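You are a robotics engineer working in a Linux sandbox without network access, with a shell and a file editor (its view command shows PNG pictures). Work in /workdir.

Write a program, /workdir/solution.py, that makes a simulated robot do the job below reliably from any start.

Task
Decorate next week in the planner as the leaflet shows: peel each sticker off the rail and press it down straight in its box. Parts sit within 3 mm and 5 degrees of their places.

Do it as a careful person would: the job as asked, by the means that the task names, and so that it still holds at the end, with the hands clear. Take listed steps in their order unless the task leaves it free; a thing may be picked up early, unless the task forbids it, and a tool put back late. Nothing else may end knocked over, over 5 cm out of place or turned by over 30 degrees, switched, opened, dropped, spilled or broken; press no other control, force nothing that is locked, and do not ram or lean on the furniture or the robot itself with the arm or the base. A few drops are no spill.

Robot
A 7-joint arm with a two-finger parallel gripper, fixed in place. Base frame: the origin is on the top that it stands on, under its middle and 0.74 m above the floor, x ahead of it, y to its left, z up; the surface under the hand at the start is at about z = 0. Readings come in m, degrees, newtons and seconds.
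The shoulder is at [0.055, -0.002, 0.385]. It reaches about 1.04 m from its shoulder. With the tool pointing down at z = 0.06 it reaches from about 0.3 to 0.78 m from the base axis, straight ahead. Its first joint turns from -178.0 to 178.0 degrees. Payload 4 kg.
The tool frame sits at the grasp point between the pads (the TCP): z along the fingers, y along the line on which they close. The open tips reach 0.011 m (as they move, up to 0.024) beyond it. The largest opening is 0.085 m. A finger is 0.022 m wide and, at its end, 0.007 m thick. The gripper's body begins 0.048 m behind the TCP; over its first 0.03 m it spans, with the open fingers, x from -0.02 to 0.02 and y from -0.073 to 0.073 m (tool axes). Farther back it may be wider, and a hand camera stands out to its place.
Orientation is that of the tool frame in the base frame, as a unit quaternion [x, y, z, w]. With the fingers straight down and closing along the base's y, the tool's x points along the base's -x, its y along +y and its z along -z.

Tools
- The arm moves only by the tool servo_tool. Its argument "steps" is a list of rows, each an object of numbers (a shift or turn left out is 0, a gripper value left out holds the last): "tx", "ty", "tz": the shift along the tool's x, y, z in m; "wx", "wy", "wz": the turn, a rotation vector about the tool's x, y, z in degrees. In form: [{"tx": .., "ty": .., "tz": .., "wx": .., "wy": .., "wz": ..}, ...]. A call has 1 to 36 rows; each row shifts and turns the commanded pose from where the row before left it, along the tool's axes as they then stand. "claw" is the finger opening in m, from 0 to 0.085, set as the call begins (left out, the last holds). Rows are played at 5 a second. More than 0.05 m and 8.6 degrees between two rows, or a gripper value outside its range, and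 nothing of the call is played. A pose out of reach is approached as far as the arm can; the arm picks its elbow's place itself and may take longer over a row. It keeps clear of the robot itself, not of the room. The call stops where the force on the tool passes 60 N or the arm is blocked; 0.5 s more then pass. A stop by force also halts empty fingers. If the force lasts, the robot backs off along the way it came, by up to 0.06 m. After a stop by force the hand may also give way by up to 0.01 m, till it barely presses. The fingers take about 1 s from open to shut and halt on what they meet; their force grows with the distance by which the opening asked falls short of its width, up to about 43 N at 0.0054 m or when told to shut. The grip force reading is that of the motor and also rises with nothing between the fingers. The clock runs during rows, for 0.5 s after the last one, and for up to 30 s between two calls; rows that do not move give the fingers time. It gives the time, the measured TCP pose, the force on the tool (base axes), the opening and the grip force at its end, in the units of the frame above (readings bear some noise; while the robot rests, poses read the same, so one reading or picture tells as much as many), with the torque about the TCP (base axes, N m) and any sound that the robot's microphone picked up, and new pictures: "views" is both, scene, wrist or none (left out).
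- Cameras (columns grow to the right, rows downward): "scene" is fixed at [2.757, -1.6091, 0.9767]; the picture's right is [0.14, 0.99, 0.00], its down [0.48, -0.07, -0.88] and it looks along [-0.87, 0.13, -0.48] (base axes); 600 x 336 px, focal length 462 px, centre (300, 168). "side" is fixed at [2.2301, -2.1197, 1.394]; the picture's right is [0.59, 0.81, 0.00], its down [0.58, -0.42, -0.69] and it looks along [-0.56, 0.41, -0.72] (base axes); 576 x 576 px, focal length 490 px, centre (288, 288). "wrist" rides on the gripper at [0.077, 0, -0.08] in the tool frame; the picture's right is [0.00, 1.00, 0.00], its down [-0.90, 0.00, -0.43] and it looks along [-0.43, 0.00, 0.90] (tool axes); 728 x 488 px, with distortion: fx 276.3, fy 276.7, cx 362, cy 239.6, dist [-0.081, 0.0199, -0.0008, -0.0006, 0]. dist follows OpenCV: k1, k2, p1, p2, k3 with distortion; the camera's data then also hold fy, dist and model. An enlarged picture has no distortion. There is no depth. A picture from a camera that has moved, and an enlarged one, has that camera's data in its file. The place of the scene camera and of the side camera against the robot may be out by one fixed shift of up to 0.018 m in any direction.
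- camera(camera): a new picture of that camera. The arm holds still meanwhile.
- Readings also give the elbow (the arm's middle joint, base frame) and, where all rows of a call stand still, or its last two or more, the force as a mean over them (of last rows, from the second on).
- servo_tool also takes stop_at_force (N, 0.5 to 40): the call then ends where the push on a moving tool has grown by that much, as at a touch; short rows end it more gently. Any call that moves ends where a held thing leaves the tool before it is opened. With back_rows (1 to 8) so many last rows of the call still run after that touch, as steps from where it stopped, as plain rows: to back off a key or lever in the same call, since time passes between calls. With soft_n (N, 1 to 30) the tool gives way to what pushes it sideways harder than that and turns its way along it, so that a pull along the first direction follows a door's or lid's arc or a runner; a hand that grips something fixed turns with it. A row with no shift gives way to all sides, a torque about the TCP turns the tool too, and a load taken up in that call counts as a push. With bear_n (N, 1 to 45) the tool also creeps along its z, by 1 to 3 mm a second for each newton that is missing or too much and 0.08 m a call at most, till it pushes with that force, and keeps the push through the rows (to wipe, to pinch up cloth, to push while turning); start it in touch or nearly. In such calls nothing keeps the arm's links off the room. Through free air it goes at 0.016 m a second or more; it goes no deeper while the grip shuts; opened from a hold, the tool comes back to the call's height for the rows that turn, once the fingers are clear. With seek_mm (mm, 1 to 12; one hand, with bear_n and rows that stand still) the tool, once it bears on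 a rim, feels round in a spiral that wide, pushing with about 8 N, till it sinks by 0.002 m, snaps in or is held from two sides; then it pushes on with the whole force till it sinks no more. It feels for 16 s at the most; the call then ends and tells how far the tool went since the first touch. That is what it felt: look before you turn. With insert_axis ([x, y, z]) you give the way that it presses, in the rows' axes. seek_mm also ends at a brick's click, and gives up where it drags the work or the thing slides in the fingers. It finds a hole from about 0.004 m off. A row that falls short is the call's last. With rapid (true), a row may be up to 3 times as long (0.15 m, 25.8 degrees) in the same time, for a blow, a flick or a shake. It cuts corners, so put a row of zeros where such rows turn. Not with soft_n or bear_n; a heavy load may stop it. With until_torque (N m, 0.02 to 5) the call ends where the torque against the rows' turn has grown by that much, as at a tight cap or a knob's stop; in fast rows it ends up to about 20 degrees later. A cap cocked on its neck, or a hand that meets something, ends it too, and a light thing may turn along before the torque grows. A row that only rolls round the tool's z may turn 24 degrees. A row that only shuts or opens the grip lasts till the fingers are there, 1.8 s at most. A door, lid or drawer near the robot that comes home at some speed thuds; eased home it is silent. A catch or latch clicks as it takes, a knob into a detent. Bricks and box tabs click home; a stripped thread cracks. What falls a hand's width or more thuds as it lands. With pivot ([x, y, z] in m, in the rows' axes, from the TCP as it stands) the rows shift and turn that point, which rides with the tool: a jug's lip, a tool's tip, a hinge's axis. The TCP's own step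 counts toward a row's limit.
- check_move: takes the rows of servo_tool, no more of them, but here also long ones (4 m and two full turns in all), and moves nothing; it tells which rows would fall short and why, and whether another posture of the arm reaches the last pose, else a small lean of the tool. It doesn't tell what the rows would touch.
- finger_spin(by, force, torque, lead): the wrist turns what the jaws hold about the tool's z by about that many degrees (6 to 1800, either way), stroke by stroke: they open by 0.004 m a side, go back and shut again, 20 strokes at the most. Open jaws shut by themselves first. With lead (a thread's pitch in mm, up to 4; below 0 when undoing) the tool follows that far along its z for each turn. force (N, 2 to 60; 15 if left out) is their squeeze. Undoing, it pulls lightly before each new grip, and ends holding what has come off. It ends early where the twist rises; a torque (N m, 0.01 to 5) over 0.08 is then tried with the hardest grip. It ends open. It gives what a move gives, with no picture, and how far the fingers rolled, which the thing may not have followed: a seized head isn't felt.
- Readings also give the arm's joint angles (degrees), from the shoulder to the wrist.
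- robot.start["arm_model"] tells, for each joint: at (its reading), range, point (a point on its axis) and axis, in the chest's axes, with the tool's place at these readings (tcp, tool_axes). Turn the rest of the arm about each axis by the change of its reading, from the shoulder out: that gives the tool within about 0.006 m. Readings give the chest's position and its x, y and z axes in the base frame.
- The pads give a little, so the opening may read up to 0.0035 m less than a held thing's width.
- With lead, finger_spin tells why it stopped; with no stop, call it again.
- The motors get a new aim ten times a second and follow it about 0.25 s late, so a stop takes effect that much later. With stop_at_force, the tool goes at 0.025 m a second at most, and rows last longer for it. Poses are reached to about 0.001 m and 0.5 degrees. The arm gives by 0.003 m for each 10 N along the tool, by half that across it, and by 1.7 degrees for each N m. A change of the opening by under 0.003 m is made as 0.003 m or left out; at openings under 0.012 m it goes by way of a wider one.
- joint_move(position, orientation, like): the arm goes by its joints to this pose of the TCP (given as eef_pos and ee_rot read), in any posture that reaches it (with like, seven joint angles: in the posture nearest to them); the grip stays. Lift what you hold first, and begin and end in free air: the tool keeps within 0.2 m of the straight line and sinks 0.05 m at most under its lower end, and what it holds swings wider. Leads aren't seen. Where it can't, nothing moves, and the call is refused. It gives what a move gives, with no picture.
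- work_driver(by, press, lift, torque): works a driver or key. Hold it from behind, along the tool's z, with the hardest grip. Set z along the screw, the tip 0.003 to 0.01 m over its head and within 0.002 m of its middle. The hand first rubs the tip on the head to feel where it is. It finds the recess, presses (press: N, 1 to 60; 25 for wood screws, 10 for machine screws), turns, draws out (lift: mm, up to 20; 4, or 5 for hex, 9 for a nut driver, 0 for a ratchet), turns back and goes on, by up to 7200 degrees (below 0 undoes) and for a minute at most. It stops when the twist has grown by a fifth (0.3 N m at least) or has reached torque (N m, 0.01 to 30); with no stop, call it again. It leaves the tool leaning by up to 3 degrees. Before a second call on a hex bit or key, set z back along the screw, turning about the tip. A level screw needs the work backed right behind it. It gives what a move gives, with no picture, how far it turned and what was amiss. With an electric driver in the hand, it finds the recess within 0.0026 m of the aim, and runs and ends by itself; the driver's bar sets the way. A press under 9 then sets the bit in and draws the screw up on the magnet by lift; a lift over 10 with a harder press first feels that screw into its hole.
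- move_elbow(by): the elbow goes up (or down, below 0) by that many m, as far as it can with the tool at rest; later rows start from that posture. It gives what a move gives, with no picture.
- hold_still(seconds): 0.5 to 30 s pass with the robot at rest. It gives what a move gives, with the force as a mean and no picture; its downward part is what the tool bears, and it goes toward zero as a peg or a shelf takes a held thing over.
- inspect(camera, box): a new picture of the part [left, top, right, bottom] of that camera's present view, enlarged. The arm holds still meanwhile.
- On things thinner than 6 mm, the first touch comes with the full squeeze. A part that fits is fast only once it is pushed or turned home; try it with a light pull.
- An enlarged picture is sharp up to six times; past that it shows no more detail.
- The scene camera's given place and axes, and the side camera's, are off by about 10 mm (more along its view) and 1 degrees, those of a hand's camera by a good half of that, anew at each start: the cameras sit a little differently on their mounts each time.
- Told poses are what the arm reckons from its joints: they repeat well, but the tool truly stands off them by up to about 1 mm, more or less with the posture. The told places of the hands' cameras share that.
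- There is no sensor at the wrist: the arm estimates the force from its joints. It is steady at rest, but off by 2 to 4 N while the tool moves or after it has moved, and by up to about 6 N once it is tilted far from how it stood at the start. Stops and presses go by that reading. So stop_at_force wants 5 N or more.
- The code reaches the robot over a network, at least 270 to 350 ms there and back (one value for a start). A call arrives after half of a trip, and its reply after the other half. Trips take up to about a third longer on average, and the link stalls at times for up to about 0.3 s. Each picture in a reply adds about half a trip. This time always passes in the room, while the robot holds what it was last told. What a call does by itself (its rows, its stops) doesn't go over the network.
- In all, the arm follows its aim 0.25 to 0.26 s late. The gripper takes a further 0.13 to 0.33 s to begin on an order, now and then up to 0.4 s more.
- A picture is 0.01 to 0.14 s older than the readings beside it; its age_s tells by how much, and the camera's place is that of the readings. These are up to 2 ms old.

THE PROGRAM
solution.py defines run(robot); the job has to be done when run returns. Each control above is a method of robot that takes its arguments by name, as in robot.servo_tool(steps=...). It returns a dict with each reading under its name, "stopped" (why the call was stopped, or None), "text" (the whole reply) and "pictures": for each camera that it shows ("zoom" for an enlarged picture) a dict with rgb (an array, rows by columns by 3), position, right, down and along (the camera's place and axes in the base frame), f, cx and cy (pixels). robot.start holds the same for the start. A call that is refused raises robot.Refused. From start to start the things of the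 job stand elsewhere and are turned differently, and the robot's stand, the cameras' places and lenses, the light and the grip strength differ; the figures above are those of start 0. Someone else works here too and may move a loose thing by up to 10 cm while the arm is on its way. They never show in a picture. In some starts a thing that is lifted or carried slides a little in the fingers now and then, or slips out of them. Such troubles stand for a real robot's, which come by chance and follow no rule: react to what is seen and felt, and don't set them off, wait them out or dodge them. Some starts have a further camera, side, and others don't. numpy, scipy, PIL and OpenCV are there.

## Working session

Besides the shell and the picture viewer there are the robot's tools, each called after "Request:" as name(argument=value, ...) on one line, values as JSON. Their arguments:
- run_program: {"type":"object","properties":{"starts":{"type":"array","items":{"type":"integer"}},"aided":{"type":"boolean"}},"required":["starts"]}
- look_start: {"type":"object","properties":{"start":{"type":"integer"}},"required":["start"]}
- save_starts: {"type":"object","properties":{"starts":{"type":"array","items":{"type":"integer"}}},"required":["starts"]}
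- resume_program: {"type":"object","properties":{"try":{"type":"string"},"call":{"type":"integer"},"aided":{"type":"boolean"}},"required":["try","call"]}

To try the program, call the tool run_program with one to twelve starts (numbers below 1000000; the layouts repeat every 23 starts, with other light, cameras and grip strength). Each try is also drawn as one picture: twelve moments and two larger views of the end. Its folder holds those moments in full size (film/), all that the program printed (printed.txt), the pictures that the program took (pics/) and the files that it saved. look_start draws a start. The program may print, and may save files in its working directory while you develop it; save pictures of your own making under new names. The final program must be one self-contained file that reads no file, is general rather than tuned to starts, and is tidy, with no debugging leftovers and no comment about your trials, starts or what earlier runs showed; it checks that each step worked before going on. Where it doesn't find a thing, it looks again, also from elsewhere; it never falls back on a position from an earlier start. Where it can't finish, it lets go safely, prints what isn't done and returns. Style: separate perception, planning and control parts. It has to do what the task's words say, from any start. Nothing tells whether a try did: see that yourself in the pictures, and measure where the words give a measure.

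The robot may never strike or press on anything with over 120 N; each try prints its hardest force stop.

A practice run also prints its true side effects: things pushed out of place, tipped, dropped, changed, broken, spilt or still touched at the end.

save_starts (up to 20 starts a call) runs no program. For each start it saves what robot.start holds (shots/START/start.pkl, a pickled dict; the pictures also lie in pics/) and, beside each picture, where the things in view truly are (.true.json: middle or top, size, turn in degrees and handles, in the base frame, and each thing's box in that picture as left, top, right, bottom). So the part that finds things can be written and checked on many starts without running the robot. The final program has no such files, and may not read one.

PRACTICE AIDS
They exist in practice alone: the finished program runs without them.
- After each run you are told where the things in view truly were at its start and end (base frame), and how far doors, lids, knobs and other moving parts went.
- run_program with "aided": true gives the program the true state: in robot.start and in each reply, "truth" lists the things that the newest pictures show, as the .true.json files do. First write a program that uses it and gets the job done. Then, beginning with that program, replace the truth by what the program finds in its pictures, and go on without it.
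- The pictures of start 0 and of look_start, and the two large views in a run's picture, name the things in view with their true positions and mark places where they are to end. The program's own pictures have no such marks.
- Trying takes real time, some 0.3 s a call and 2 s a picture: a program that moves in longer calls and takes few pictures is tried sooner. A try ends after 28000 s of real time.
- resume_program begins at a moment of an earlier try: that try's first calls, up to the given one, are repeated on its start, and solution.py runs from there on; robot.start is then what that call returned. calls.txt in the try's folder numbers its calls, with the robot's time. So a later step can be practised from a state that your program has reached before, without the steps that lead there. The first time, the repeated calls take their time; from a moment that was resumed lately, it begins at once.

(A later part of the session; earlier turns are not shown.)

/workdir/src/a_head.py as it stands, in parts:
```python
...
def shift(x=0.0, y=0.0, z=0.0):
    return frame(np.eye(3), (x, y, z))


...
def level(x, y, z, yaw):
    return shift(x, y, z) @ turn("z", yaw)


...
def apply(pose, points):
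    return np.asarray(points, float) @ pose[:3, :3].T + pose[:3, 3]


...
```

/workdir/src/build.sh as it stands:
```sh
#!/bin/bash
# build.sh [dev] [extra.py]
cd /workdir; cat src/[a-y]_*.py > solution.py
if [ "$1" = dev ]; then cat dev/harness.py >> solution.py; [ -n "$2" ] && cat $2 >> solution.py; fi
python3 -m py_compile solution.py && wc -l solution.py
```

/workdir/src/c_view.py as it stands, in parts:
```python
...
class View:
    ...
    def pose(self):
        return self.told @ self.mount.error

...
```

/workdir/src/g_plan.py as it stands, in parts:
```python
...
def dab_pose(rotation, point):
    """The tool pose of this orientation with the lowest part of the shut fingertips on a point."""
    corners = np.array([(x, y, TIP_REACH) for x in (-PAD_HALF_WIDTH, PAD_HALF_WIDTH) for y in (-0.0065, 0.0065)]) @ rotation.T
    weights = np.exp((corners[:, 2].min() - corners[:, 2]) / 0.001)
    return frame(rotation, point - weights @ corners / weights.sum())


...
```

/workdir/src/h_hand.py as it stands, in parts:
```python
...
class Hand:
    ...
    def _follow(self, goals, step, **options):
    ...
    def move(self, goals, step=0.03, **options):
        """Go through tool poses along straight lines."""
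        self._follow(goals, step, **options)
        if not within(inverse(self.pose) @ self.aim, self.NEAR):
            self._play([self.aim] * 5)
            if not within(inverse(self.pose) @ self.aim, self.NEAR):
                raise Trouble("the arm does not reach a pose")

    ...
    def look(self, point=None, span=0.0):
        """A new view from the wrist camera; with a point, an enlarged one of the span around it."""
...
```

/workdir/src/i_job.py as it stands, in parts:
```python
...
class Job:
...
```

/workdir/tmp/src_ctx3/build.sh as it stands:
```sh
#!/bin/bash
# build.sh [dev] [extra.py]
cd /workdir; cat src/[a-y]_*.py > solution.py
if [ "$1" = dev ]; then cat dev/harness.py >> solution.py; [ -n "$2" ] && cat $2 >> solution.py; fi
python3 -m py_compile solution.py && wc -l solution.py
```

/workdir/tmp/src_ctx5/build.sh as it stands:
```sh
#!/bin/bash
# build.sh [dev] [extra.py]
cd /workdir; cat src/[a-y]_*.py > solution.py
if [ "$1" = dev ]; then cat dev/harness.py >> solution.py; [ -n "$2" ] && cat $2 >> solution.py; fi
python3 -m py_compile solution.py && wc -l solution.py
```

Request:
run_program(starts=[71,47,60,43,59,73,25,56], aided=true)

```text
start 71: the program ran to its end; ended at 328 s after 154 calls; force stops 0; side effects: none; picture: runs/046_start71/film.png
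truly, at the start (base frame, m): purple garland sticker middle [0.096, 0.394, 0.079], turned 45.0 degrees; green gingham sticker middle [0.152, 0.452, 0.079], turned 45.0 degrees; black night-flower sticker middle [0.196, 0.495, 0.079], turned 45.0 degrees; teal checklist sticker middle [0.239, 0.538, 0.079], turned 45.0 degrees; red pinstripe sticker middle [0.282, 0.582, 0.079], turned 45.0 degrees; orange striped sticker middle [0.34, 0.638, 0.079], turned 45.0 degrees; pink paw-print sticker middle [0.397, 0.696, 0.079], turned 45.0 degrees; brown leopard sticker middle [0.44, 0.74, 0.079], turned 45.0 degrees; open weekly planner middle [0.334, 0.402, 0.024], turned 45.0 degrees; sticker board middle [0.304, 0.431, 0.04], turned 45.0 degrees
truly, at the end (base frame, m): purple garland sticker middle [0.096, 0.394, 0.079], turned 45.0 degrees; green gingham sticker middle [0.153, 0.452, 0.079], turned 45.0 degrees; black night-flower sticker middle [0.196, 0.495, 0.079], turned 45.0 degrees; teal checklist sticker middle [0.239, 0.539, 0.079], turned 45.0 degrees; red pinstripe sticker middle [0.444, 0.526, 0.02], turned 45.0 degrees; orange striped sticker middle [0.324, 0.266, 0.02], turned 45.0 degrees; pink paw-print sticker middle [0.348, 0.507, 0.02], turned 45.0 degrees; brown leopard sticker middle [0.44, 0.74, 0.079], turned 45.0 degrees; open weekly planner middle [0.334, 0.402, 0.024], turned 45.0 degrees; sticker board middle [0.304, 0.432, 0.04], turned 45.0 degrees

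start 47: the program ran to its end; ended at 306 s after 136 calls; force stops 0; side effects: none; picture: runs/046_start47/film.png
truly, at the start (base frame, m): blue dotted sticker middle [0.846, 0.238, 0.079], turned -180.0 degrees; yellow sunflower sticker middle [0.785, 0.238, 0.079], turned -180.0 degrees; purple garland sticker middle [0.704, 0.239, 0.079], turned -180.0 degrees; green gingham sticker middle [0.623, 0.238, 0.079], turned -180.0 degrees; black night-flower sticker middle [0.562, 0.238, 0.079], turned -180.0 degrees; teal checklist sticker middle [0.501, 0.238, 0.079], turned -180.0 degrees; red pinstripe sticker middle [0.44, 0.238, 0.079], turned -180.0 degrees; orange striped sticker middle [0.358, 0.239, 0.079], turned -180.0 degrees; pink paw-print sticker middle [0.277, 0.238, 0.079], turned -180.0 degrees; brown leopard sticker middle [0.216, 0.238, 0.079], turned -180.0 degrees; layout leaflet middle [0.471, -0.022, 0.133], turned -163.0 degrees; sticker board middle [0.53, 0.36, 0.04], turned -180.0 degrees; open weekly planner middle [0.53, 0.402, 0.024], turned -180.0 degrees
truly, at the end (base frame, m): blue dotted sticker middle [0.846, 0.238, 0.079], turned 180.0 degrees; yellow sunflower sticker middle [0.785, 0.238, 0.079], turned 180.0 degrees; purple garland sticker middle [0.704, 0.24, 0.079], turned 180.0 degrees; green gingham sticker middle [0.623, 0.238, 0.079], turned 180.0 degrees; black night-flower sticker middle [0.562, 0.238, 0.079], turned 180.0 degrees; red pinstripe sticker middle [0.366, 0.392, 0.021], turned 180.0 degrees; orange striped sticker middle [0.633, 0.493, 0.02], turned -180.0 degrees; pink paw-print sticker middle [0.447, 0.339, 0.02], turned 180.0 degrees; brown leopard sticker middle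 [0.216, 0.238, 0.079], turned 180.0 degrees; open weekly planner middle [0.53, 0.402, 0.024], turned 180.0 degrees; sticker board middle [0.53, 0.36, 0.04], turned 180.0 degrees

start 60: the program ran to its end; ended at 302 s after 138 calls; force stops 0; side effects: none; picture: runs/046_start60/film.png
truly, at the start (base frame, m): blue dotted sticker middle [0.767, -0.43, 0.079], turned 135.0 degrees; yellow sunflower sticker middle [0.723, -0.387, 0.079], turned 135.0 degrees; purple garland sticker middle [0.667, -0.328, 0.079], turned 135.0 degrees; green gingham sticker middle [0.609, -0.272, 0.079], turned 135.0 degrees; black night-flower sticker middle [0.565, -0.229, 0.079], turned 135.0 degrees; teal checklist sticker middle [0.522, -0.186, 0.079], turned 135.0 degrees; red pinstripe sticker middle [0.479, -0.142, 0.079], turned 135.0 degrees; orange striped sticker middle [0.423, -0.084, 0.079], turned 135.0 degrees; pink paw-print sticker middle [0.364, -0.027, 0.079], turned 135.0 degrees; brown leopard sticker middle [0.321, 0.016, 0.079], turned 135.0 degrees; layout leaflet middle [0.418, -0.451, 0.133], turned 147.0 degrees; sticker board middle [0.629, -0.12, 0.04], turned 135.0 degrees; open weekly planner middle [0.659, -0.091, 0.024], turned 135.0 degrees
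truly, at the end (base frame, m): blue dotted sticker middle [0.767, -0.43, 0.079], turned 135.0 degrees; yellow sunflower sticker middle [0.724, -0.387, 0.079], turned 135.0 degrees; purple garland sticker middle [0.667, -0.328, 0.079], turned 135.0 degrees; green gingham sticker middle [0.609, -0.272, 0.079], turned 135.0 degrees; black night-flower sticker middle [0.566, -0.229, 0.079], turned 135.0 degrees; teal checklist sticker middle [0.523, -0.186, 0.079], turned 135.0 degrees; red pinstripe sticker middle [0.537, 0.019, 0.02], turned 134.0 degrees; orange striped sticker middle [0.797, -0.102, 0.02], turned 135.0 degrees; pink paw-print sticker middle [0.557, -0.077, 0.02], turned 135.0 degrees; brown leopard sticker middle [0.321, 0.016, 0.079], turned 135.0 degrees; open weekly planner middle [0.66, -0.091, 0.024], turned 135.0 degrees; sticker board middle [0.63, -0.12, 0.04], turned 135.0 degrees

start 43: the program ran to its end; ended at 339 s after 157 calls; force stops 0; side effects: none; picture: runs/046_start43/film.png
truly, at the start (base frame, m): blue dotted sticker middle [0.204, -0.188, 0.079], turned 0.0 degrees; yellow sunflower sticker middle [0.265, -0.188, 0.079], turned 0.0 degrees; purple garland sticker middle [0.346, -0.19, 0.079], turned 0.0 degrees; green gingham sticker middle [0.427, -0.188, 0.079], turned 0.0 degrees; black night-flower sticker middle [0.488, -0.188, 0.079], turned 0.0 degrees; teal checklist sticker middle [0.549, -0.188, 0.079], turned 0.0 degrees; red pinstripe sticker middle [0.61, -0.188, 0.079], turned 0.0 degrees; orange striped sticker middle [0.692, -0.19, 0.079], turned 0.0 degrees; pink paw-print sticker middle [0.773, -0.188, 0.079], turned 0.0 degrees; brown leopard sticker middle [0.834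, -0.188, 0.079], turned 0.0 degrees; layout leaflet middle [0.612, 0.029, 0.133], turned 12.0 degrees
truly, at the end (base frame, m): blue dotted sticker middle [0.204, -0.188, 0.079], turned 0.0 degrees; yellow sunflower sticker middle [0.265, -0.188, 0.079], turned 0.0 degrees; purple garland sticker middle [0.346, -0.19, 0.079], turned 0.0 degrees; green gingham sticker middle [0.428, -0.188, 0.079], turned 0.0 degrees; black night-flower sticker middle [0.489, -0.188, 0.079], turned 0.0 degrees; teal checklist sticker middle [0.55, -0.189, 0.079], turned 0.0 degrees; red pinstripe sticker middle [0.684, -0.344, 0.02], turned 0.0 degrees; orange striped sticker middle [0.417, -0.442, 0.02], turned -1.0 degrees; pink paw-print sticker middle [0.603, -0.29, 0.02], turned 0.0 degrees; brown leopard sticker middle [0.834, -0.189, 0.079], turned 0.0 degrees; open weekly planner middle [0.519, -0.352, 0.024], turned 0.0 degrees; sticker board middle [0.52, -0.31, 0.04], turned 0.0 degrees

start 59: the program ran to its end; ended at 336 s after 150 calls; force stops 0; side effects: none; picture: runs/046_start59/film.png
truly, at the start (base frame, m): blue dotted sticker middle [0.254, -0.188, 0.079], turned 0.0 degrees; yellow sunflower sticker middle [0.315, -0.188, 0.079], turned 0.0 degrees; purple garland sticker middle [0.396, -0.19, 0.079], turned 0.0 degrees; green gingham sticker middle [0.477, -0.188, 0.079], turned 0.0 degrees; black night-flower sticker middle [0.538, -0.188, 0.079], turned 0.0 degrees; teal checklist sticker middle [0.599, -0.188, 0.079], turned 0.0 degrees; red pinstripe sticker middle [0.66, -0.188, 0.079], turned 0.0 degrees; orange striped sticker middle [0.742, -0.19, 0.079], turned 0.0 degrees; pink paw-print sticker middle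 [0.823, -0.188, 0.079], turned 0.0 degrees; brown leopard sticker middle [0.884, -0.189, 0.079], turned 0.0 degrees; open weekly planner middle [0.57, -0.352, 0.024], turned 0.0 degrees; sticker board middle [0.57, -0.31, 0.04], turned 0.0 degrees
truly, at the end (base frame, m): blue dotted sticker middle [0.254, -0.188, 0.079], turned 0.0 degrees; yellow sunflower sticker middle [0.315, -0.188, 0.079], turned 0.0 degrees; purple garland sticker middle [0.396, -0.19, 0.079], turned 0.0 degrees; green gingham sticker middle [0.478, -0.188, 0.079], turned 0.0 degrees; black night-flower sticker middle [0.539, -0.188, 0.079], turned 0.0 degrees; teal checklist sticker middle [0.6, -0.189, 0.079], turned 0.0 degrees; red pinstripe sticker middle [0.736, -0.343, 0.02], turned 0.0 degrees; orange striped sticker middle [0.465, -0.443, 0.02], turned 1.0 degrees; pink paw-print sticker middle [0.655, -0.288, 0.02], turned 1.0 degrees; brown leopard sticker middle [0.884, -0.189, 0.079], turned 0.0 degrees; open weekly planner middle [0.57, -0.352, 0.024], turned 0.0 degrees; sticker board middle [0.57, -0.31, 0.04], turned 0.0 degrees

start 73: the program ran to its end; ended at 332 s after 155 calls; force stops 0; side effects: none; picture: runs/046_start73/film.png
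truly, at the start (base frame, m): blue dotted sticker middle [0.348, 0.011, 0.079], turned 45.0 degrees; yellow sunflower sticker middle [0.391, 0.054, 0.079], turned 45.0 degrees; purple garland sticker middle [0.449, 0.111, 0.079], turned 45.0 degrees; green gingham sticker middle [0.506, 0.169, 0.079], turned 45.0 degrees; black night-flower sticker middle [0.549, 0.212, 0.079], turned 45.0 degrees; teal checklist sticker middle [0.592, 0.256, 0.079], turned 45.0 degrees; red pinstripe sticker middle [0.635, 0.299, 0.079], turned 45.0 degrees; orange striped sticker middle [0.694, 0.355, 0.079], turned 45.0 degrees; pink paw-print sticker middle [0.75, 0.414, 0.079], turned 45.0 degrees; brown leopard sticker middle [0.793, 0.457, 0.079], turned 45.0 degrees; sticker board middle [0.658, 0.148, 0.04], turned 45.0 degrees; layout leaflet middle [0.392, 0.42, 0.133], turned 31.0 degrees; open weekly planner middle [0.687, 0.119, 0.024], turned 45.0 degrees
truly, at the end (base frame, m): blue dotted sticker middle [0.348, 0.011, 0.079], turned 45.0 degrees; yellow sunflower sticker middle [0.391, 0.054, 0.079], turned 45.0 degrees; purple garland sticker middle [0.45, 0.111, 0.079], turned 45.0 degrees; green gingham sticker middle [0.506, 0.169, 0.079], turned 45.0 degrees; black night-flower sticker middle [0.549, 0.212, 0.079], turned 45.0 degrees; teal checklist sticker middle [0.593, 0.256, 0.079], turned 45.0 degrees; red pinstripe sticker middle [0.799, 0.243, 0.02], turned 45.0 degrees; orange striped sticker middle [0.678, -0.019, 0.02], turned 45.0 degrees; pink paw-print sticker middle [0.702, 0.222, 0.02], turned 45.0 degrees; brown leopard sticker middle [0.794, 0.457, 0.079], turned 45.0 degrees; open weekly planner middle [0.688, 0.119, 0.024], turned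 45.0 degrees; sticker board middle [0.658, 0.149, 0.04], turned 45.0 degrees

start 25: the program ran to its end; ended at 315 s after 154 calls; force stops 0; side effects: none; picture: runs/046_start25/film.png
truly, at the start (base frame, m): blue dotted sticker middle [-0.006, 0.294, 0.079], turned 45.0 degrees; yellow sunflower sticker middle [0.038, 0.337, 0.079], turned 45.0 degrees; purple garland sticker middle [0.096, 0.394, 0.079], turned 45.0 degrees; green gingham sticker middle [0.152, 0.452, 0.079], turned 45.0 degrees; black night-flower sticker middle [0.196, 0.495, 0.079], turned 45.0 degrees; teal checklist sticker middle [0.239, 0.538, 0.079], turned 45.0 degrees; red pinstripe sticker middle [0.282, 0.582, 0.079], turned 45.0 degrees; orange striped sticker middle [0.34, 0.638, 0.079], turned 45.0 degrees; pink paw-print sticker middle [0.397, 0.696, 0.079], turned 45.0 degrees; brown leopard sticker middle [0.44, 0.74, 0.079], turned 45.0 degrees; layout leaflet middle [0.068, 0.656, 0.133], turned 44.0 degrees
truly, at the end (base frame, m): purple garland sticker middle [0.096, 0.394, 0.079], turned 45.0 degrees; green gingham sticker middle [0.153, 0.452, 0.079], turned 45.0 degrees; black night-flower sticker middle [0.196, 0.495, 0.079], turned 45.0 degrees; teal checklist sticker middle [0.239, 0.539, 0.079], turned 45.0 degrees; red pinstripe sticker middle [0.443, 0.526, 0.02], turned 46.0 degrees; orange striped sticker middle [0.323, 0.265, 0.02], turned 45.0 degrees; pink paw-print sticker middle [0.348, 0.506, 0.02], turned 45.0 degrees; brown leopard sticker middle [0.44, 0.74, 0.079], turned 45.0 degrees; open weekly planner middle [0.334, 0.402, 0.024], turned 45.0 degrees; sticker board middle [0.304, 0.432, 0.04], turned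 45.0 degrees

start 56: the program ran to its end; ended at 384 s after 180 calls; force stops 0; side effects: none; picture: runs/046_start56/film.png
truly, at the start (base frame, m): purple garland sticker middle [0.346, -0.19, 0.079], turned 0.0 degrees; green gingham sticker middle [0.427, -0.188, 0.079], turned 0.0 degrees; black night-flower sticker middle [0.488, -0.188, 0.079], turned 0.0 degrees; teal checklist sticker middle [0.549, -0.188, 0.079], turned 0.0 degrees; red pinstripe sticker middle [0.61, -0.188, 0.079], turned 0.0 degrees; orange striped sticker middle [0.692, -0.19, 0.079], turned 0.0 degrees; pink paw-print sticker middle [0.773, -0.188, 0.079], turned 0.0 degrees; brown leopard sticker middle [0.834, -0.188, 0.079], turned 0.0 degrees; sticker board middle [0.52, -0.31, 0.04], turned 0.0 degrees; layout leaflet middle [0.43, 0.08, 0.133], turned 14.0 degrees; open weekly planner middle [0.52, -0.352, 0.024], turned 0.0 degrees
truly, at the end (base frame, m): blue dotted sticker middle [0.204, -0.188, 0.079], turned 0.0 degrees; yellow sunflower sticker middle [0.265, -0.188, 0.079], turned 0.0 degrees; purple garland sticker middle [0.346, -0.19, 0.079], turned 0.0 degrees; green gingham sticker middle [0.428, -0.188, 0.079], turned 0.0 degrees; black night-flower sticker middle [0.489, -0.188, 0.079], turned 0.0 degrees; teal checklist sticker middle [0.55, -0.188, 0.079], turned 0.0 degrees; red pinstripe sticker middle [0.686, -0.343, 0.02], turned 0.0 degrees; orange striped sticker middle [0.416, -0.442, 0.02], turned -1.0 degrees; pink paw-print sticker middle [0.604, -0.289, 0.02], turned 0.0 degrees; brown leopard sticker middle [0.834, -0.189, 0.079], turned 0.0 degrees; open weekly planner middle [0.52, -0.352, 0.024], turned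 0.0 degrees; sticker board middle [0.52, -0.31, 0.04], turned 0.0 degrees
FRI row 1: it has moved
```

```bash
cd /workdir; python3 dev/sm.py 046 all | cut -c1-230; for s in 71 47 60 43 59 73 25 56; do echo $s $(grep -h "seat\|lies\|still\|rail at\|TROUBLE" runs/046_start$s/log.txt | awk '{ if ($3=="still") printf "r%s ",$5; else if ($3=="rail") printf "R%s ",$NF; else if ($3=="TROUBLE") printf "!! "; else printf "%s ",$4}'); done; grep -h "lies" runs/046_*/log.txt | grep -v "tilt 0 " | cut -c1-220
```

```text
## 046_start25 survey calls [26 [] [154 315s] end real 1087
   red 0/0+35/68 S-1.3,-1,-1.2 S-0.5,0.3,0.4 o-0.2,0.5,0.8 o-0.2,0.5,0.4 L0,0.7,0.8 L0,0.7,0.8 TRUE-0.5,1,1
   pink 0/8+35/68 S0.4,1.5,-0.4 S-0.3,0,0.4 o-0.3,0.3,0.4 o-0.2,0,0.4 L-0.2,-0.2,0.4 L-0.2,-0.2,0.4 TRUE-0.1,-0.7,0
   orange -90/-44-35/72 S-3,1,0 S-1,1,0 o-1,1,0 o-1,0.7,0.4 L-1.2,0.8,0 L-1.2,0.8,0 TRUE-0.9,0.8,0
## 046_start43 survey calls [31 [] [157 339s] end real 1035
   red 0/25+35/68 S0.5,-1.3,0.8 o0.5,-1,0.4 o0.5,-1.3,0.4 L0.5,-1.2,0.4 L0.5,-1.2,0.4 TRUE0.5,-1.3,0
   pink 0/38+35/68 S0.8,-1.7,0.4 S0.3,-1,0.4 o0.5,-1,0.4 o0.5,-0.8,-0.4a232?0.79 L0.3,-1,0.4 L0.3,-1,0.4 TRUE0.5,-1.3,0
   orange -90/-14-35/64 S1.8,1.2,-0.4 S0.7,0.3,0.4 o2,0.5,-0.8 o1.7,0,0.4 L1.5,0.5,-0.4 L2,-0.3,-0.4 TRUE1.7,-0.1,-1
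## 046_start47 survey calls [24 [] [136 306s] end real 651
   red 0/-8-35/68 S0,0,0 o0,0,0 o0,0,0 L0,-0.5,0.8 L0,0.2,0.4 TRUE-0.5,-0.3,0 z20. 23.
   pink 0/0-35/68 S-0.2,-0.5,-0.4 o0,-0.5,-0.4 o0,-0.5,-0.4 L0,-0.5,-0.4 L0,-0.5,-0.4 TRUE-0.5,-1.3,0
   orange 90/14+35/50 S1,-0.7,0.4 o1.3,-0.5,0.4 o1.3,-0.5,0.4 L1.5,-0.7,0.4 L1.5,-0.7,0.4 TRUE0.8,-1.1,0
## 046_start56 survey calls [32 [] [180 384s] end real 1180
   red 0/25+35/68 S0.5,-1.2,0 o1,-1,0.4 o1,-1,0.4 L1,-1.2,0.4 L1,-1.2,0.4 TRUE1.5,-1.3,0
   pink 0/38+35/68 <it has moved>
   pink 0/45+35/68 S0.3,-1.5,-0.4 S0.5,-1.2,-0.4 o0.5,-1.2,-0.4 o0.5,-1.2,0a195?0.75 L0,-1,-0.4 L0.2,-1,-0.4 TRUE0.5,-1.3,0
   orange -90/-22-35/64 S0,0,-0.8 o-0.2,0,-0.8 o0,0,-0.8 L-0.5,0,-0.8 L-0.5,0,-0.8 TRUE-0.3,-0.1,-1
## 046_start59 survey calls [23 [] [150 336s] end real 787
   red 0/38+35/68 S1,-0.5,0 o1.5,-0.8,0 o1.5,-1,0a154 L1.5,-1,0.4 L1.5,-1,0 TRUE1.5,-1.3,0
   pink 0/50+35/68 S0.5,0.2,0a251 o1,0.5,0.4 o1,1,0a53?0.74 L0.7,0.3,0.8 L0.7,0.3,0.8 TRUE0.5,-0.3,1
   orange -90/-14-35/64 <STOP row 17: the held thing > S-2.2,-0.2,-0.4 S-0.5,-1.2,2 o-1,-0.5,0.8 o-1,-0.5,0.8 L-1.2,-0.3,0.4 L-1.2,-0.3,0.4 TRUE-1.2,-1.1,1
## 046_start60 survey calls [24 [] [138 302s] end real 643
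   red 0/0+35/68 S-0.5,0.2,-0.4 o-0.5,0.2,0 o-0.5,0.2,0 L-0.2,0,-0.4 L-0.2,0,-0.4 TRUE0.3,-1.1,-1
   pink 0/0+35/68 S-0.5,-0.7,0?0.67 o-0.5,-0.5,0?0.68 o-0.7,-0.3,-0.4?0.64 L-0.8,-0.7,-0.4 L-0.8,-0.7,-0.4 TRUE-0.8,0,0
   orange 90/14+35/56 S-1,1,-0.4 o-1,1,-0.4 o-1,1,-0.4 L-0.8,1,0 L-0.8,1,0 TRUE-0.9,0.8,0
## 046_start71 survey calls [26 [] [154 327s] end real 1086
   red 0/0+35/68 S-0.5,-1,0.4 o-0.7,-0.8,0.4 o-0.8,-1,0 L-0.7,-0.8,0.4 L-0.5,-0.8,0 TRUE1,-0.4,0
   pink 0/15+35/68 S-0.7,-2.3,0.8 S0,-0.2,-0.4 o0,0,-0.4 o0,0,-0.4 L0,-0.2,-0.4 L0,-0.2,-0.4 TRUE-0.1,-0.7,0
   orange -90/-44-35/72 S-1,3,-0.4 S-0.7,0.5,0.4 S-0.2,1,-0.4 o0,0.7,0.4 L-0.3,0.7,0.4 L-0.3,0.7,0.4 TRUE0.5,0.8,0
## 046_start73 survey calls [23 [] [155 332s] end real 691
   red 0/45+35/68 S0.5,-1,0.4 o0.5,-1,0.4 o0.2,-1,-0.4a233 L0.3,-1,0.4 L0.5,-1.2,0.4 TRUE2.4,-1.8,0
   pink 0/50+35/68 S0.2,-2.2,-0.4 S0,1.2,-0.4 o-0.3,-1.5,-0.4 o0,-1.2,0a117?0.78 L-0.5,-1.5,-0.4 L-0.5,-1.5,-0.4 TRUE-0.8,-1.4,0
   orange -90/-14-35/64 S-2.5,0.5,0.4 S0,-0.2,0.4 o-0.5,-0.2,0.4 o-0.5,-0.2,0.4 L-0.8,0,0 L-0.8,0,0 TRUE-0.9,-0.6,0
71 R0.78 r0.96 r0.96 0.96 0.96 0.96 0.95 0.95 r0.70 r0.51 0.83 0.82 0.82 0.80 0.86 0.87 r0.93 r0.87 0.98 0.98 0.98 0.98 0.98 0.98
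47 R0.89 r0.97 r0.94 0.96 0.97 0.96 0.95 0.95 r0.82 r0.61 0.82 0.82 0.81 0.86 0.86 r0.98 r0.98 0.96 0.96 0.96 0.98 0.98
60 R0.93 r0.96 r0.95 0.98 0.97 0.97 0.97 0.97 r0.51 r0.62 0.67 0.68 0.64 0.74 0.75 r0.95 r0.95 0.97 0.97 0.97 0.97 0.96
43 R-1.00 R0.93 r0.96 r0.95 0.97 0.97 0.96 0.96 0.96 r0.83 r0.60 0.83 0.83 0.83 0.79 0.87 0.87 r0.96 r0.96 0.97 0.97 0.97 0.95 0.98 0.98
59 R0.92 r0.97 r0.98 0.96 0.97 0.95 0.96 0.96 r0.96 r0.69 0.81 0.81 0.74 0.88 0.88 r0.96 r0.95 0.97 0.93 0.97 0.96 0.98 0.98
73 R0.87 r0.95 r0.97 0.97 0.97 0.96 0.95 0.95 r0.96 r0.70 0.87 0.90 0.87 0.78 0.89 0.89 r0.95 r0.93 0.96 0.96 0.96 0.96 0.97 0.97
25 R0.90 r0.97 r0.96 0.97 0.97 0.97 0.97 0.97 0.97 r0.81 r0.80 0.88 0.83 0.83 0.82 0.87 0.87 r0.96 r0.93 0.98 0.98 0.98 0.96 0.98 0.98
56 R-1.00 R0.94 r0.97 r0.96 0.96 0.97 0.96 0.96 0.96 r0.93 r0.38 !! R0.87 r0.93 r0.57 0.81 0.81 0.81 0.75 0.86 0.86 r0.97 r0.92 0.98 0.98 0.97 0.98 0.98
[50 112s] lies 0.95 (0.0 -0.5 0.0 | 0.8) a1803 T(1.1 -0.0 2.5 | 0.1) t9 pg (-0.1 -0.5 -0.1 | -0.0) 0.97 lag 0.2 TRUE (-0.5 -0.3 3.0 | 0.0) tilt 9 z [20. 25.]
[60 136s] lies 0.95 (-0.0 0.2 0.0 | 0.4) a1803 T(1.3 -0.0 0.3 | 0.1) t9 pg (-0.2 0.0 0.1 | -0.1) 0.98 lag 0.1 TRUE (-0.5 -0.3 1.0 | 0.0) tilt 9 z [20. 23.]
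```

```bash
cd /workdir; sed -n '/===== red/,/===== pink/p' runs/046_start47/log.txt | cut -c1-200; sed -n '34,60p' runs/046_start47/mycalls.txt | awk '{print $1,$2,$3,$12,$13,$14,$15,$16,$17,$18}'; sed -n '48,52p' runs/046_start47/calls.txt; grep -h presses runs/046_start47/log.txt runs/046_start60/log.txt; head -3 runs/036_start1/calls.txt
```

```text
[24 58s] ===== red real 89
[24 58s] plan 0/-8 side -1 tilts 35/68 [ 58.  70.   0.  60.  33.  96. -65.]
[27 69s] on rail (1.9 0.5 0.0 | 0.3)
[30 76s] still True 0.97 1538
[32 79s] still True 0.94 1377
[35 87s] peeled gap 0.0004
[40 95s] seat0 0.96 (0.0 0.0 0.0 | 0.0) a572 T(1.4 4.4 7.2 | 0.0) t6 pg (0.0 0.1 0.1 | 0.0) 0.97 lag -0.4 
[43 99s] seat5 0.97 (0.0 0.0 0.0 | 0.0) a586 T(1.0 2.4 6.3 | 0.1) t0 pg (0.4 0.0 0.1 | -0.0) 0.96 lag 3.4 
[45 102s] seat13 0.96 (0.0 0.0 0.0 | 0.0) a444 T(1.0 1.5 6.2 | 0.0) t9 pg (0.0 -0.1 0.2 | 0.0) 0.97 lag 0.5 
[50 112s] lies 0.95 (0.0 -0.5 0.0 | 0.8) a1803 T(1.1 -0.0 2.5 | 0.1) t9 pg (-0.1 -0.5 -0.1 | -0.0) 0.97 lag 0.2 TRUE (-0.5 -0.3 3.0 | 0.0) tilt 9 z [20. 25.]
[60 136s] lies 0.95 (-0.0 0.2 0.0 | 0.4) a1803 T(1.3 -0.0 0.3 | 0.1) t9 pg (-0.2 0.0 0.1 | -0.1) 0.98 lag 0.1 TRUE (-0.5 -0.3 1.0 | 0.0) tilt 9 z [20. 23.]
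[60 136s] presses -0.5/3.0/6 1.4/9.1/18 -0.2/7.5/14 -0.1/7.6/15 1.2/8.9/18 1.1/8.8/18 1.0/8.7/18 1.2/8.9/19
[60 136s] ===== pink real 291
34 servo_tool 3 [0.4388, 0.2723, 0.098] [0.6, 0.4, -3.3] 0.0004
35 servo_tool 17 [0.4387, 0.2658, 0.1412] [1.7, 0.8, -1.9] 0.0004
36 servo_tool 5 [0.3645, 0.3918, 0.1592] [-0.6, 0.8, -1.0] 0.0004
37 camera 0 None None None    
38 servo_tool 4 [0.365, 0.3928, 0.0793] [-0.7, 0.7, 0.1] 0.0004
39 servo_tool 12 [0.365, 0.4118, 0.0513] [0.0, 0.5, -1.9] 0.0004
40 camera 0 None None None    
41 servo_tool 3 [0.3653, 0.412, 0.0492] [-1.0, -2.0, 6.1] 0.0004
42 servo_tool 3 [0.3653, 0.414, 0.0456] [1.0, 0.6, 5.8] 0.005
43 camera 0 None None None    
44 servo_tool 3 [0.3653, 0.4129, 0.0467] [1.1, -0.1, 1.8] 0.0133
45 camera 0 None None None    
46 servo_tool 9 [0.3649, 0.4319, 0.0514] [0.5, -0.9, -1.0] 0.013
47 servo_tool 2 [0.3656, 0.432, 0.1097] [-0.5, -0.5, 0.0] 0.013
48 servo_tool 3 [0.3655, 0.4321, 0.1096] [-0.5, -0.6, -0.3] 0.0
49 joint_move 0 [0.314, 0.3915, 0.1092] [-0.6, 0.4, 0.3] 0.0
50 camera 0 None None None    
51 servo_tool 4 [0.3673, 0.3926, 0.0496] [0.4, 0.4, 0.0] 0.0
52 servo_tool 2 [0.3677, 0.3926, 0.046] [-4.4, -2.6, 18.4] 0.0
53 servo_tool 11 [0.3769, 0.3765, 0.0444] [-3.3, -3.8, 13.5] 0.0
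54 servo_tool 11 [0.3579, 0.376, 0.0445] [-1.9, -3.4, 14.8] 0.0
55 servo_tool 11 [0.3577, 0.3915, 0.0458] [-3.2, -5.9, 17.9] 0.0
56 servo_tool 11 [0.3769, 0.3924, 0.0457] [-3.5, -3.5, 18.0] 0.0
57 servo_tool 11 [0.3757, 0.4088, 0.0456] [-3.5, -3.9, 18.3] 0.0
58 servo_tool 11 [0.3574, 0.4078, 0.0458] [-1.9, -3.7, 18.9] 0.0
59 servo_tool 5 [0.3138, 0.3915, 0.1091] [0.6, 0.7, -1.2] 0.0
60 camera 0 None None None    
48 109.1 s servo_tool
49 112.1 s joint_move
50 112.5 s camera
51 114.9 s servo_tool
52 116.2 s servo_tool
[60 136s] presses -0.5/3.0/6 1.4/9.1/18 -0.2/7.5/14 -0.1/7.6/15 1.2/8.9/18 1.1/8.8/18 1.0/8.7/18 1.2/8.9/19
[96 211s] presses -0.2/3.3/4 -0.0/7.7/13 -0.2/7.5/14 -0.3/7.4/14 -0.2/7.5/15 -0.3/7.4/14 -0.2/7.5/14 -0.2/7.5/13
[134 300s] presses -0.6/2.9/3 -1.1/6.6/6 -0.8/6.9/7 -1.1/6.6/8 -0.8/6.9/9 -0.9/6.8/8 -0.9/6.8/9 -0.9/6.8/10
[60 127s] presses 1.5/5.0/9 -0.1/7.6/16 -0.1/7.6/16 -0.2/7.5/17 0.0/7.7/18 -0.1/7.6/18 0.0/7.7/17 -0.2/7.5/20
[96 196s] presses 0.7/4.2/9 -0.2/7.5/18 -0.1/7.6/17 -0.1/7.6/18 0.2/7.9/18 0.2/7.9/18 -0.1/7.6/16 0.0/7.7/17
[136 296s] presses 3.7/7.2/14 -0.7/7.0/10 -0.9/6.8/11 -1.1/6.6/10 -1.1/6.6/10 -0.7/7.0/10 -0.9/6.8/8 -1.0/6.7/12
1 2.9 s servo_tool
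2 7.4 s joint_move
3 7.8 s camera
```

```bash
cd /workdir; cat > tmp/exp47.py <<'EOF'
MODE = ('red', -0.008, 0.0, 0.008, 0.016, 0.0077)
def decorate(job):
    hand = job.hand; name, y, x, high, step, deep = MODE
    def state(tag):
        hand.look(); t = [t for n, t in _S['truth'].items() if n.startswith(name)][0]
        print(tag, t['centre'], t['yaw'], 'tilt', t['tilt'], t['foot_top_z']); return t
    t = state('start')
    R = hand.pose[:3, :3]; place = level(*t['centre'][:2], 0.020, t['yaw'])
    d = dab_pose(R, apply(place, (x, y, 0)))
    hand.move([shift(z=0.03) @ d, shift(z=high) @ d], 0.02)
    hand._follow([shift(z=-deep) @ d] * 2, step)
    print(MODE, 'z %.1f' % ((hand.pose[2, 3] - d[2, 3]) * 1000), hand.reading['wrist_force'])
    hand._follow([d, shift(z=0.04) @ d], 0.02)
    state('end')
Job.decorate = decorate
Job.stand_clear = Job.report = lambda j: 0
EOF
src/build.sh dev tmp/exp47.py
```

```text
1745 solution.py
```

Request:
resume_program(try="046_start47", call=49, aided=true)

```text
start 47: the program ran to its end; ended at 118 s after 5 calls; force stops 0; side effects: none; picture: runs/047_start47/film.png
truly, at the start (base frame, m): blue dotted sticker middle [0.846, 0.238, 0.079], turned -180.0 degrees; yellow sunflower sticker middle [0.785, 0.238, 0.079], turned -180.0 degrees; purple garland sticker middle [0.704, 0.239, 0.079], turned -180.0 degrees; green gingham sticker middle [0.623, 0.238, 0.079], turned -180.0 degrees; black night-flower sticker middle [0.562, 0.238, 0.079], turned -180.0 degrees; teal checklist sticker middle [0.501, 0.238, 0.079], turned -180.0 degrees; red pinstripe sticker middle [0.44, 0.238, 0.079], turned -180.0 degrees; orange striped sticker middle [0.358, 0.239, 0.079], turned -180.0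 degrees; pink paw-print sticker middle [0.277, 0.238, 0.079], turned -180.0 degrees; brown leopard sticker middle [0.216, 0.238, 0.079], turned -180.0 degrees; layout leaflet middle [0.471, -0.022, 0.133], turned -163.0 degrees; sticker board middle [0.53, 0.36, 0.04], turned -180.0 degrees; open weekly planner middle [0.53, 0.402, 0.024], turned -180.0 degrees
truly, at the end (base frame, m): blue dotted sticker middle [0.846, 0.238, 0.079], turned 180.0 degrees; yellow sunflower sticker middle [0.785, 0.238, 0.079], turned 180.0 degrees; purple garland sticker middle [0.704, 0.239, 0.079], turned 180.0 degrees; green gingham sticker middle [0.623, 0.238, 0.079], turned 180.0 degrees; black night-flower sticker middle [0.562, 0.238, 0.079], turned 180.0 degrees; teal checklist sticker middle [0.501, 0.238, 0.079], turned 180.0 degrees; red pinstripe sticker middle [0.366, 0.392, 0.023], turned -180.0 degrees; orange striped sticker middle [0.358, 0.239, 0.079], turned 180.0 degrees; pink paw-print sticker middle [0.277, 0.238, 0.079], turned 180.0 degrees; brown leopard sticker middle [0.216, 0.238, 0.079], turned 180.0 degrees; open weekly planner middle [0.53, 0.402, 0.024], turned 180.0 degrees; sticker board middle [0.53, 0.36, 0.04], turned 180.0 degrees; layout leaflet middle [0.471, -0.022, 0.133], turned -163.0 degrees
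start [0.366, 0.392, 0.023] -180.0 tilt 9 [0.02, 0.025]
('red', -0.008, 0.0, 0.008, 0.016, 0.0077) z 2.8 [-2.0, -2.7, 20.0]
end [0.366, 0.392, 0.023] -180.0 tilt 9 [0.02, 0.025]
```

```bash
cd /workdir; ls; wc -l src/*.py; cat src/build.sh
```

```text
__pycache__
dev
pics
runs
shots
solution.py
src
start0
tab.py
tmp
  101 src/a_head.py
   77 src/b_things.py
   82 src/c_view.py
  234 src/d_search.py
  297 src/e_find.py
  164 src/f_arm.py
  215 src/g_plan.py
  124 src/h_hand.py
  337 src/i_job.py
 1631 total
#!/bin/bash
# build.sh [dev] [extra.py]
cd /workdir; cat src/[a-y]_*.py > solution.py
if [ "$1" = dev ]; then cat dev/harness.py >> solution.py; [ -n "$2" ] && cat $2 >> solution.py; fi
python3 -m py_compile solution.py && wc -l solution.py
```

```bash
cd /workdir; cat src/h_hand.py
```

```text
# ======================================================================================================
# Control
# ======================================================================================================

class Trouble(Exception):
    """A step has not worked."""


class Hand:
    """The arm with its gripper and camera, commanded by tool poses."""

    ROWS_PER_CALL = 36
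    NEAR = (0.003, 2.0)  # distance and angle within which a pose counts as reached

    def __init__(self, robot):
        self.robot, self.reading = robot, robot.start
        self.model, self.mount = ArmModel(robot.start), Mount()
        self.aim = self.pose

    @property
    def pose(self):
        return frame(Rotation.from_quat(self.reading["ee_rot"]).as_matrix(), self.reading["eef_pos"])

    @property
    def posture(self):
        return np.array(self.reading["joint angles"], float)

    @property
    def opening(self):
        return float(self.reading["finger_gap"])

    @property
    def holds(self):
        """Whether the shut fingers have something between them."""
        return self.opening >= 0.0002

    def _play(self, poses, **options):
        """Play one row per pose; return whether the call ran to its end."""
        rows = []
        for start, end in zip([self.aim] + poses, poses):
            step = inverse(start) @ end
            values = np.r_[step[:3, 3], Rotation.from_matrix(step[:3, :3]).as_rotvec(degrees=True)]
            rows.append(dict(zip(("tx", "ty", "tz", "wx", "wy", "wz"), values.tolist())))
        return self._take(self.robot.servo_tool(steps=rows, **options), poses[-1])

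    def _take(self, reading, goal):
        """Take in a move's reply. Only a stop for a change of what is held leaves the move to be taken up again."""
        self.reading, stop = reading, reading["stopped"]
        self.aim = self.pose if stop else goal
        if stop and "left the tool" not in stop:
            raise Trouble("something is in the arm's way")
        return not stop

    def _follow(self, goals, step, **options):
        poses = subdivide(self.aim, goals, step, 7)
        for _ in range(4 + len(poses) // self.ROWS_PER_CALL):
            part, poses = poses[:self.ROWS_PER_CALL], poses[self.ROWS_PER_CALL:]
            if not self._play(part, **options):
                nearest = int(np.argmin([np.dot(apart(self.pose, pose), (1, 0.002)) for pose in part]))
                poses = subdivide(self.aim, part[min(nearest + 1, len(part) - 1):] + poses, step, 7)
            if not poses:
                return
        raise Trouble("the arm keeps stopping")

    def move(self, goals, step=0.03, **options):
        """Go through tool poses along straight lines."""
        self._follow(goals, step, **options)
        if not within(inverse(self.pose) @ self.aim, self.NEAR):
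            self._play([self.aim] * 5)
            if not within(inverse(self.pose) @ self.aim, self.NEAR):
                raise Trouble("the arm does not reach a pose")

    def press(self, way, touch, give, step=0.005):
        """Go along a way of tool poses, then down past a pose in touch with the page till the arm gives by so much.
        The arm's spring tells a light push better than its force reading does."""
        for spare in (0.0017, 0.0037, 0.0057, 0.0077):
            deep = shift(z=-give - spare) @ touch
            self._follow(way + [deep, deep], step)
            if self.pose[2, 3] - deep[2, 3] > give:
                return
            way = []
        raise Trouble("the page is not felt where it should be")

    def rise(self, height):
        """Go straight up to a height, or as far toward it as the arm can."""
        climb = height - self.aim[2, 3]
        if climb > 0:
            with suppress(Trouble):
                self._follow([shift(z=climb) @ self.aim], 0.02)

    def travel(self, room, posture):
        """Go through free air to a posture."""
        route = room.route(self.posture, posture)
        if route is None:
            raise Trouble("there is no free way for the arm")
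        for _ in range(len(route) + 8):
            goal = self.model.forward(route[0])[0]
            try:
                reading = self.robot.joint_move(position=goal[:3, 3].tolist(), like=route[0].tolist(),
                                                orientation=Rotation.from_matrix(goal[:3, :3]).as_quat().tolist())
            except self.robot.Refused:
                route.insert(0, (self.posture + route[0]) / 2)
                continue
            if self._take(reading, goal):
                route.pop(0)
            if not route:
                return
        raise Trouble("the arm does not get along its way")

    def grip(self, opening, sink=0.0):
        """Open or shut the fingers, while the tool's aim sinks by so much."""
        self._play([shift(z=-sink * share) @ self.aim for share in (0.5, 1, 1)], claw=opening)

    def look(self, point=None, span=0.0):
        """A new view from the wrist camera; with a point, an enlarged one of the span around it."""
        picture = self.robot.camera(camera="wrist")["pictures"]["wrist"]
        view = View(picture, self.mount, self.pose, self.opening)
        if point is None:
            return view
        middle, half = view.pixels(np.asarray(point)), span / 2 / view.pixel_size(point)
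        box = np.clip([middle - half, middle + half], 0, view.rgb.shape[1::-1]).astype(int).ravel().tolist()
        return View(self.robot.inspect(camera="wrist", box=box)["pictures"]["zoom"], self.mount, self.pose, self.opening)
```

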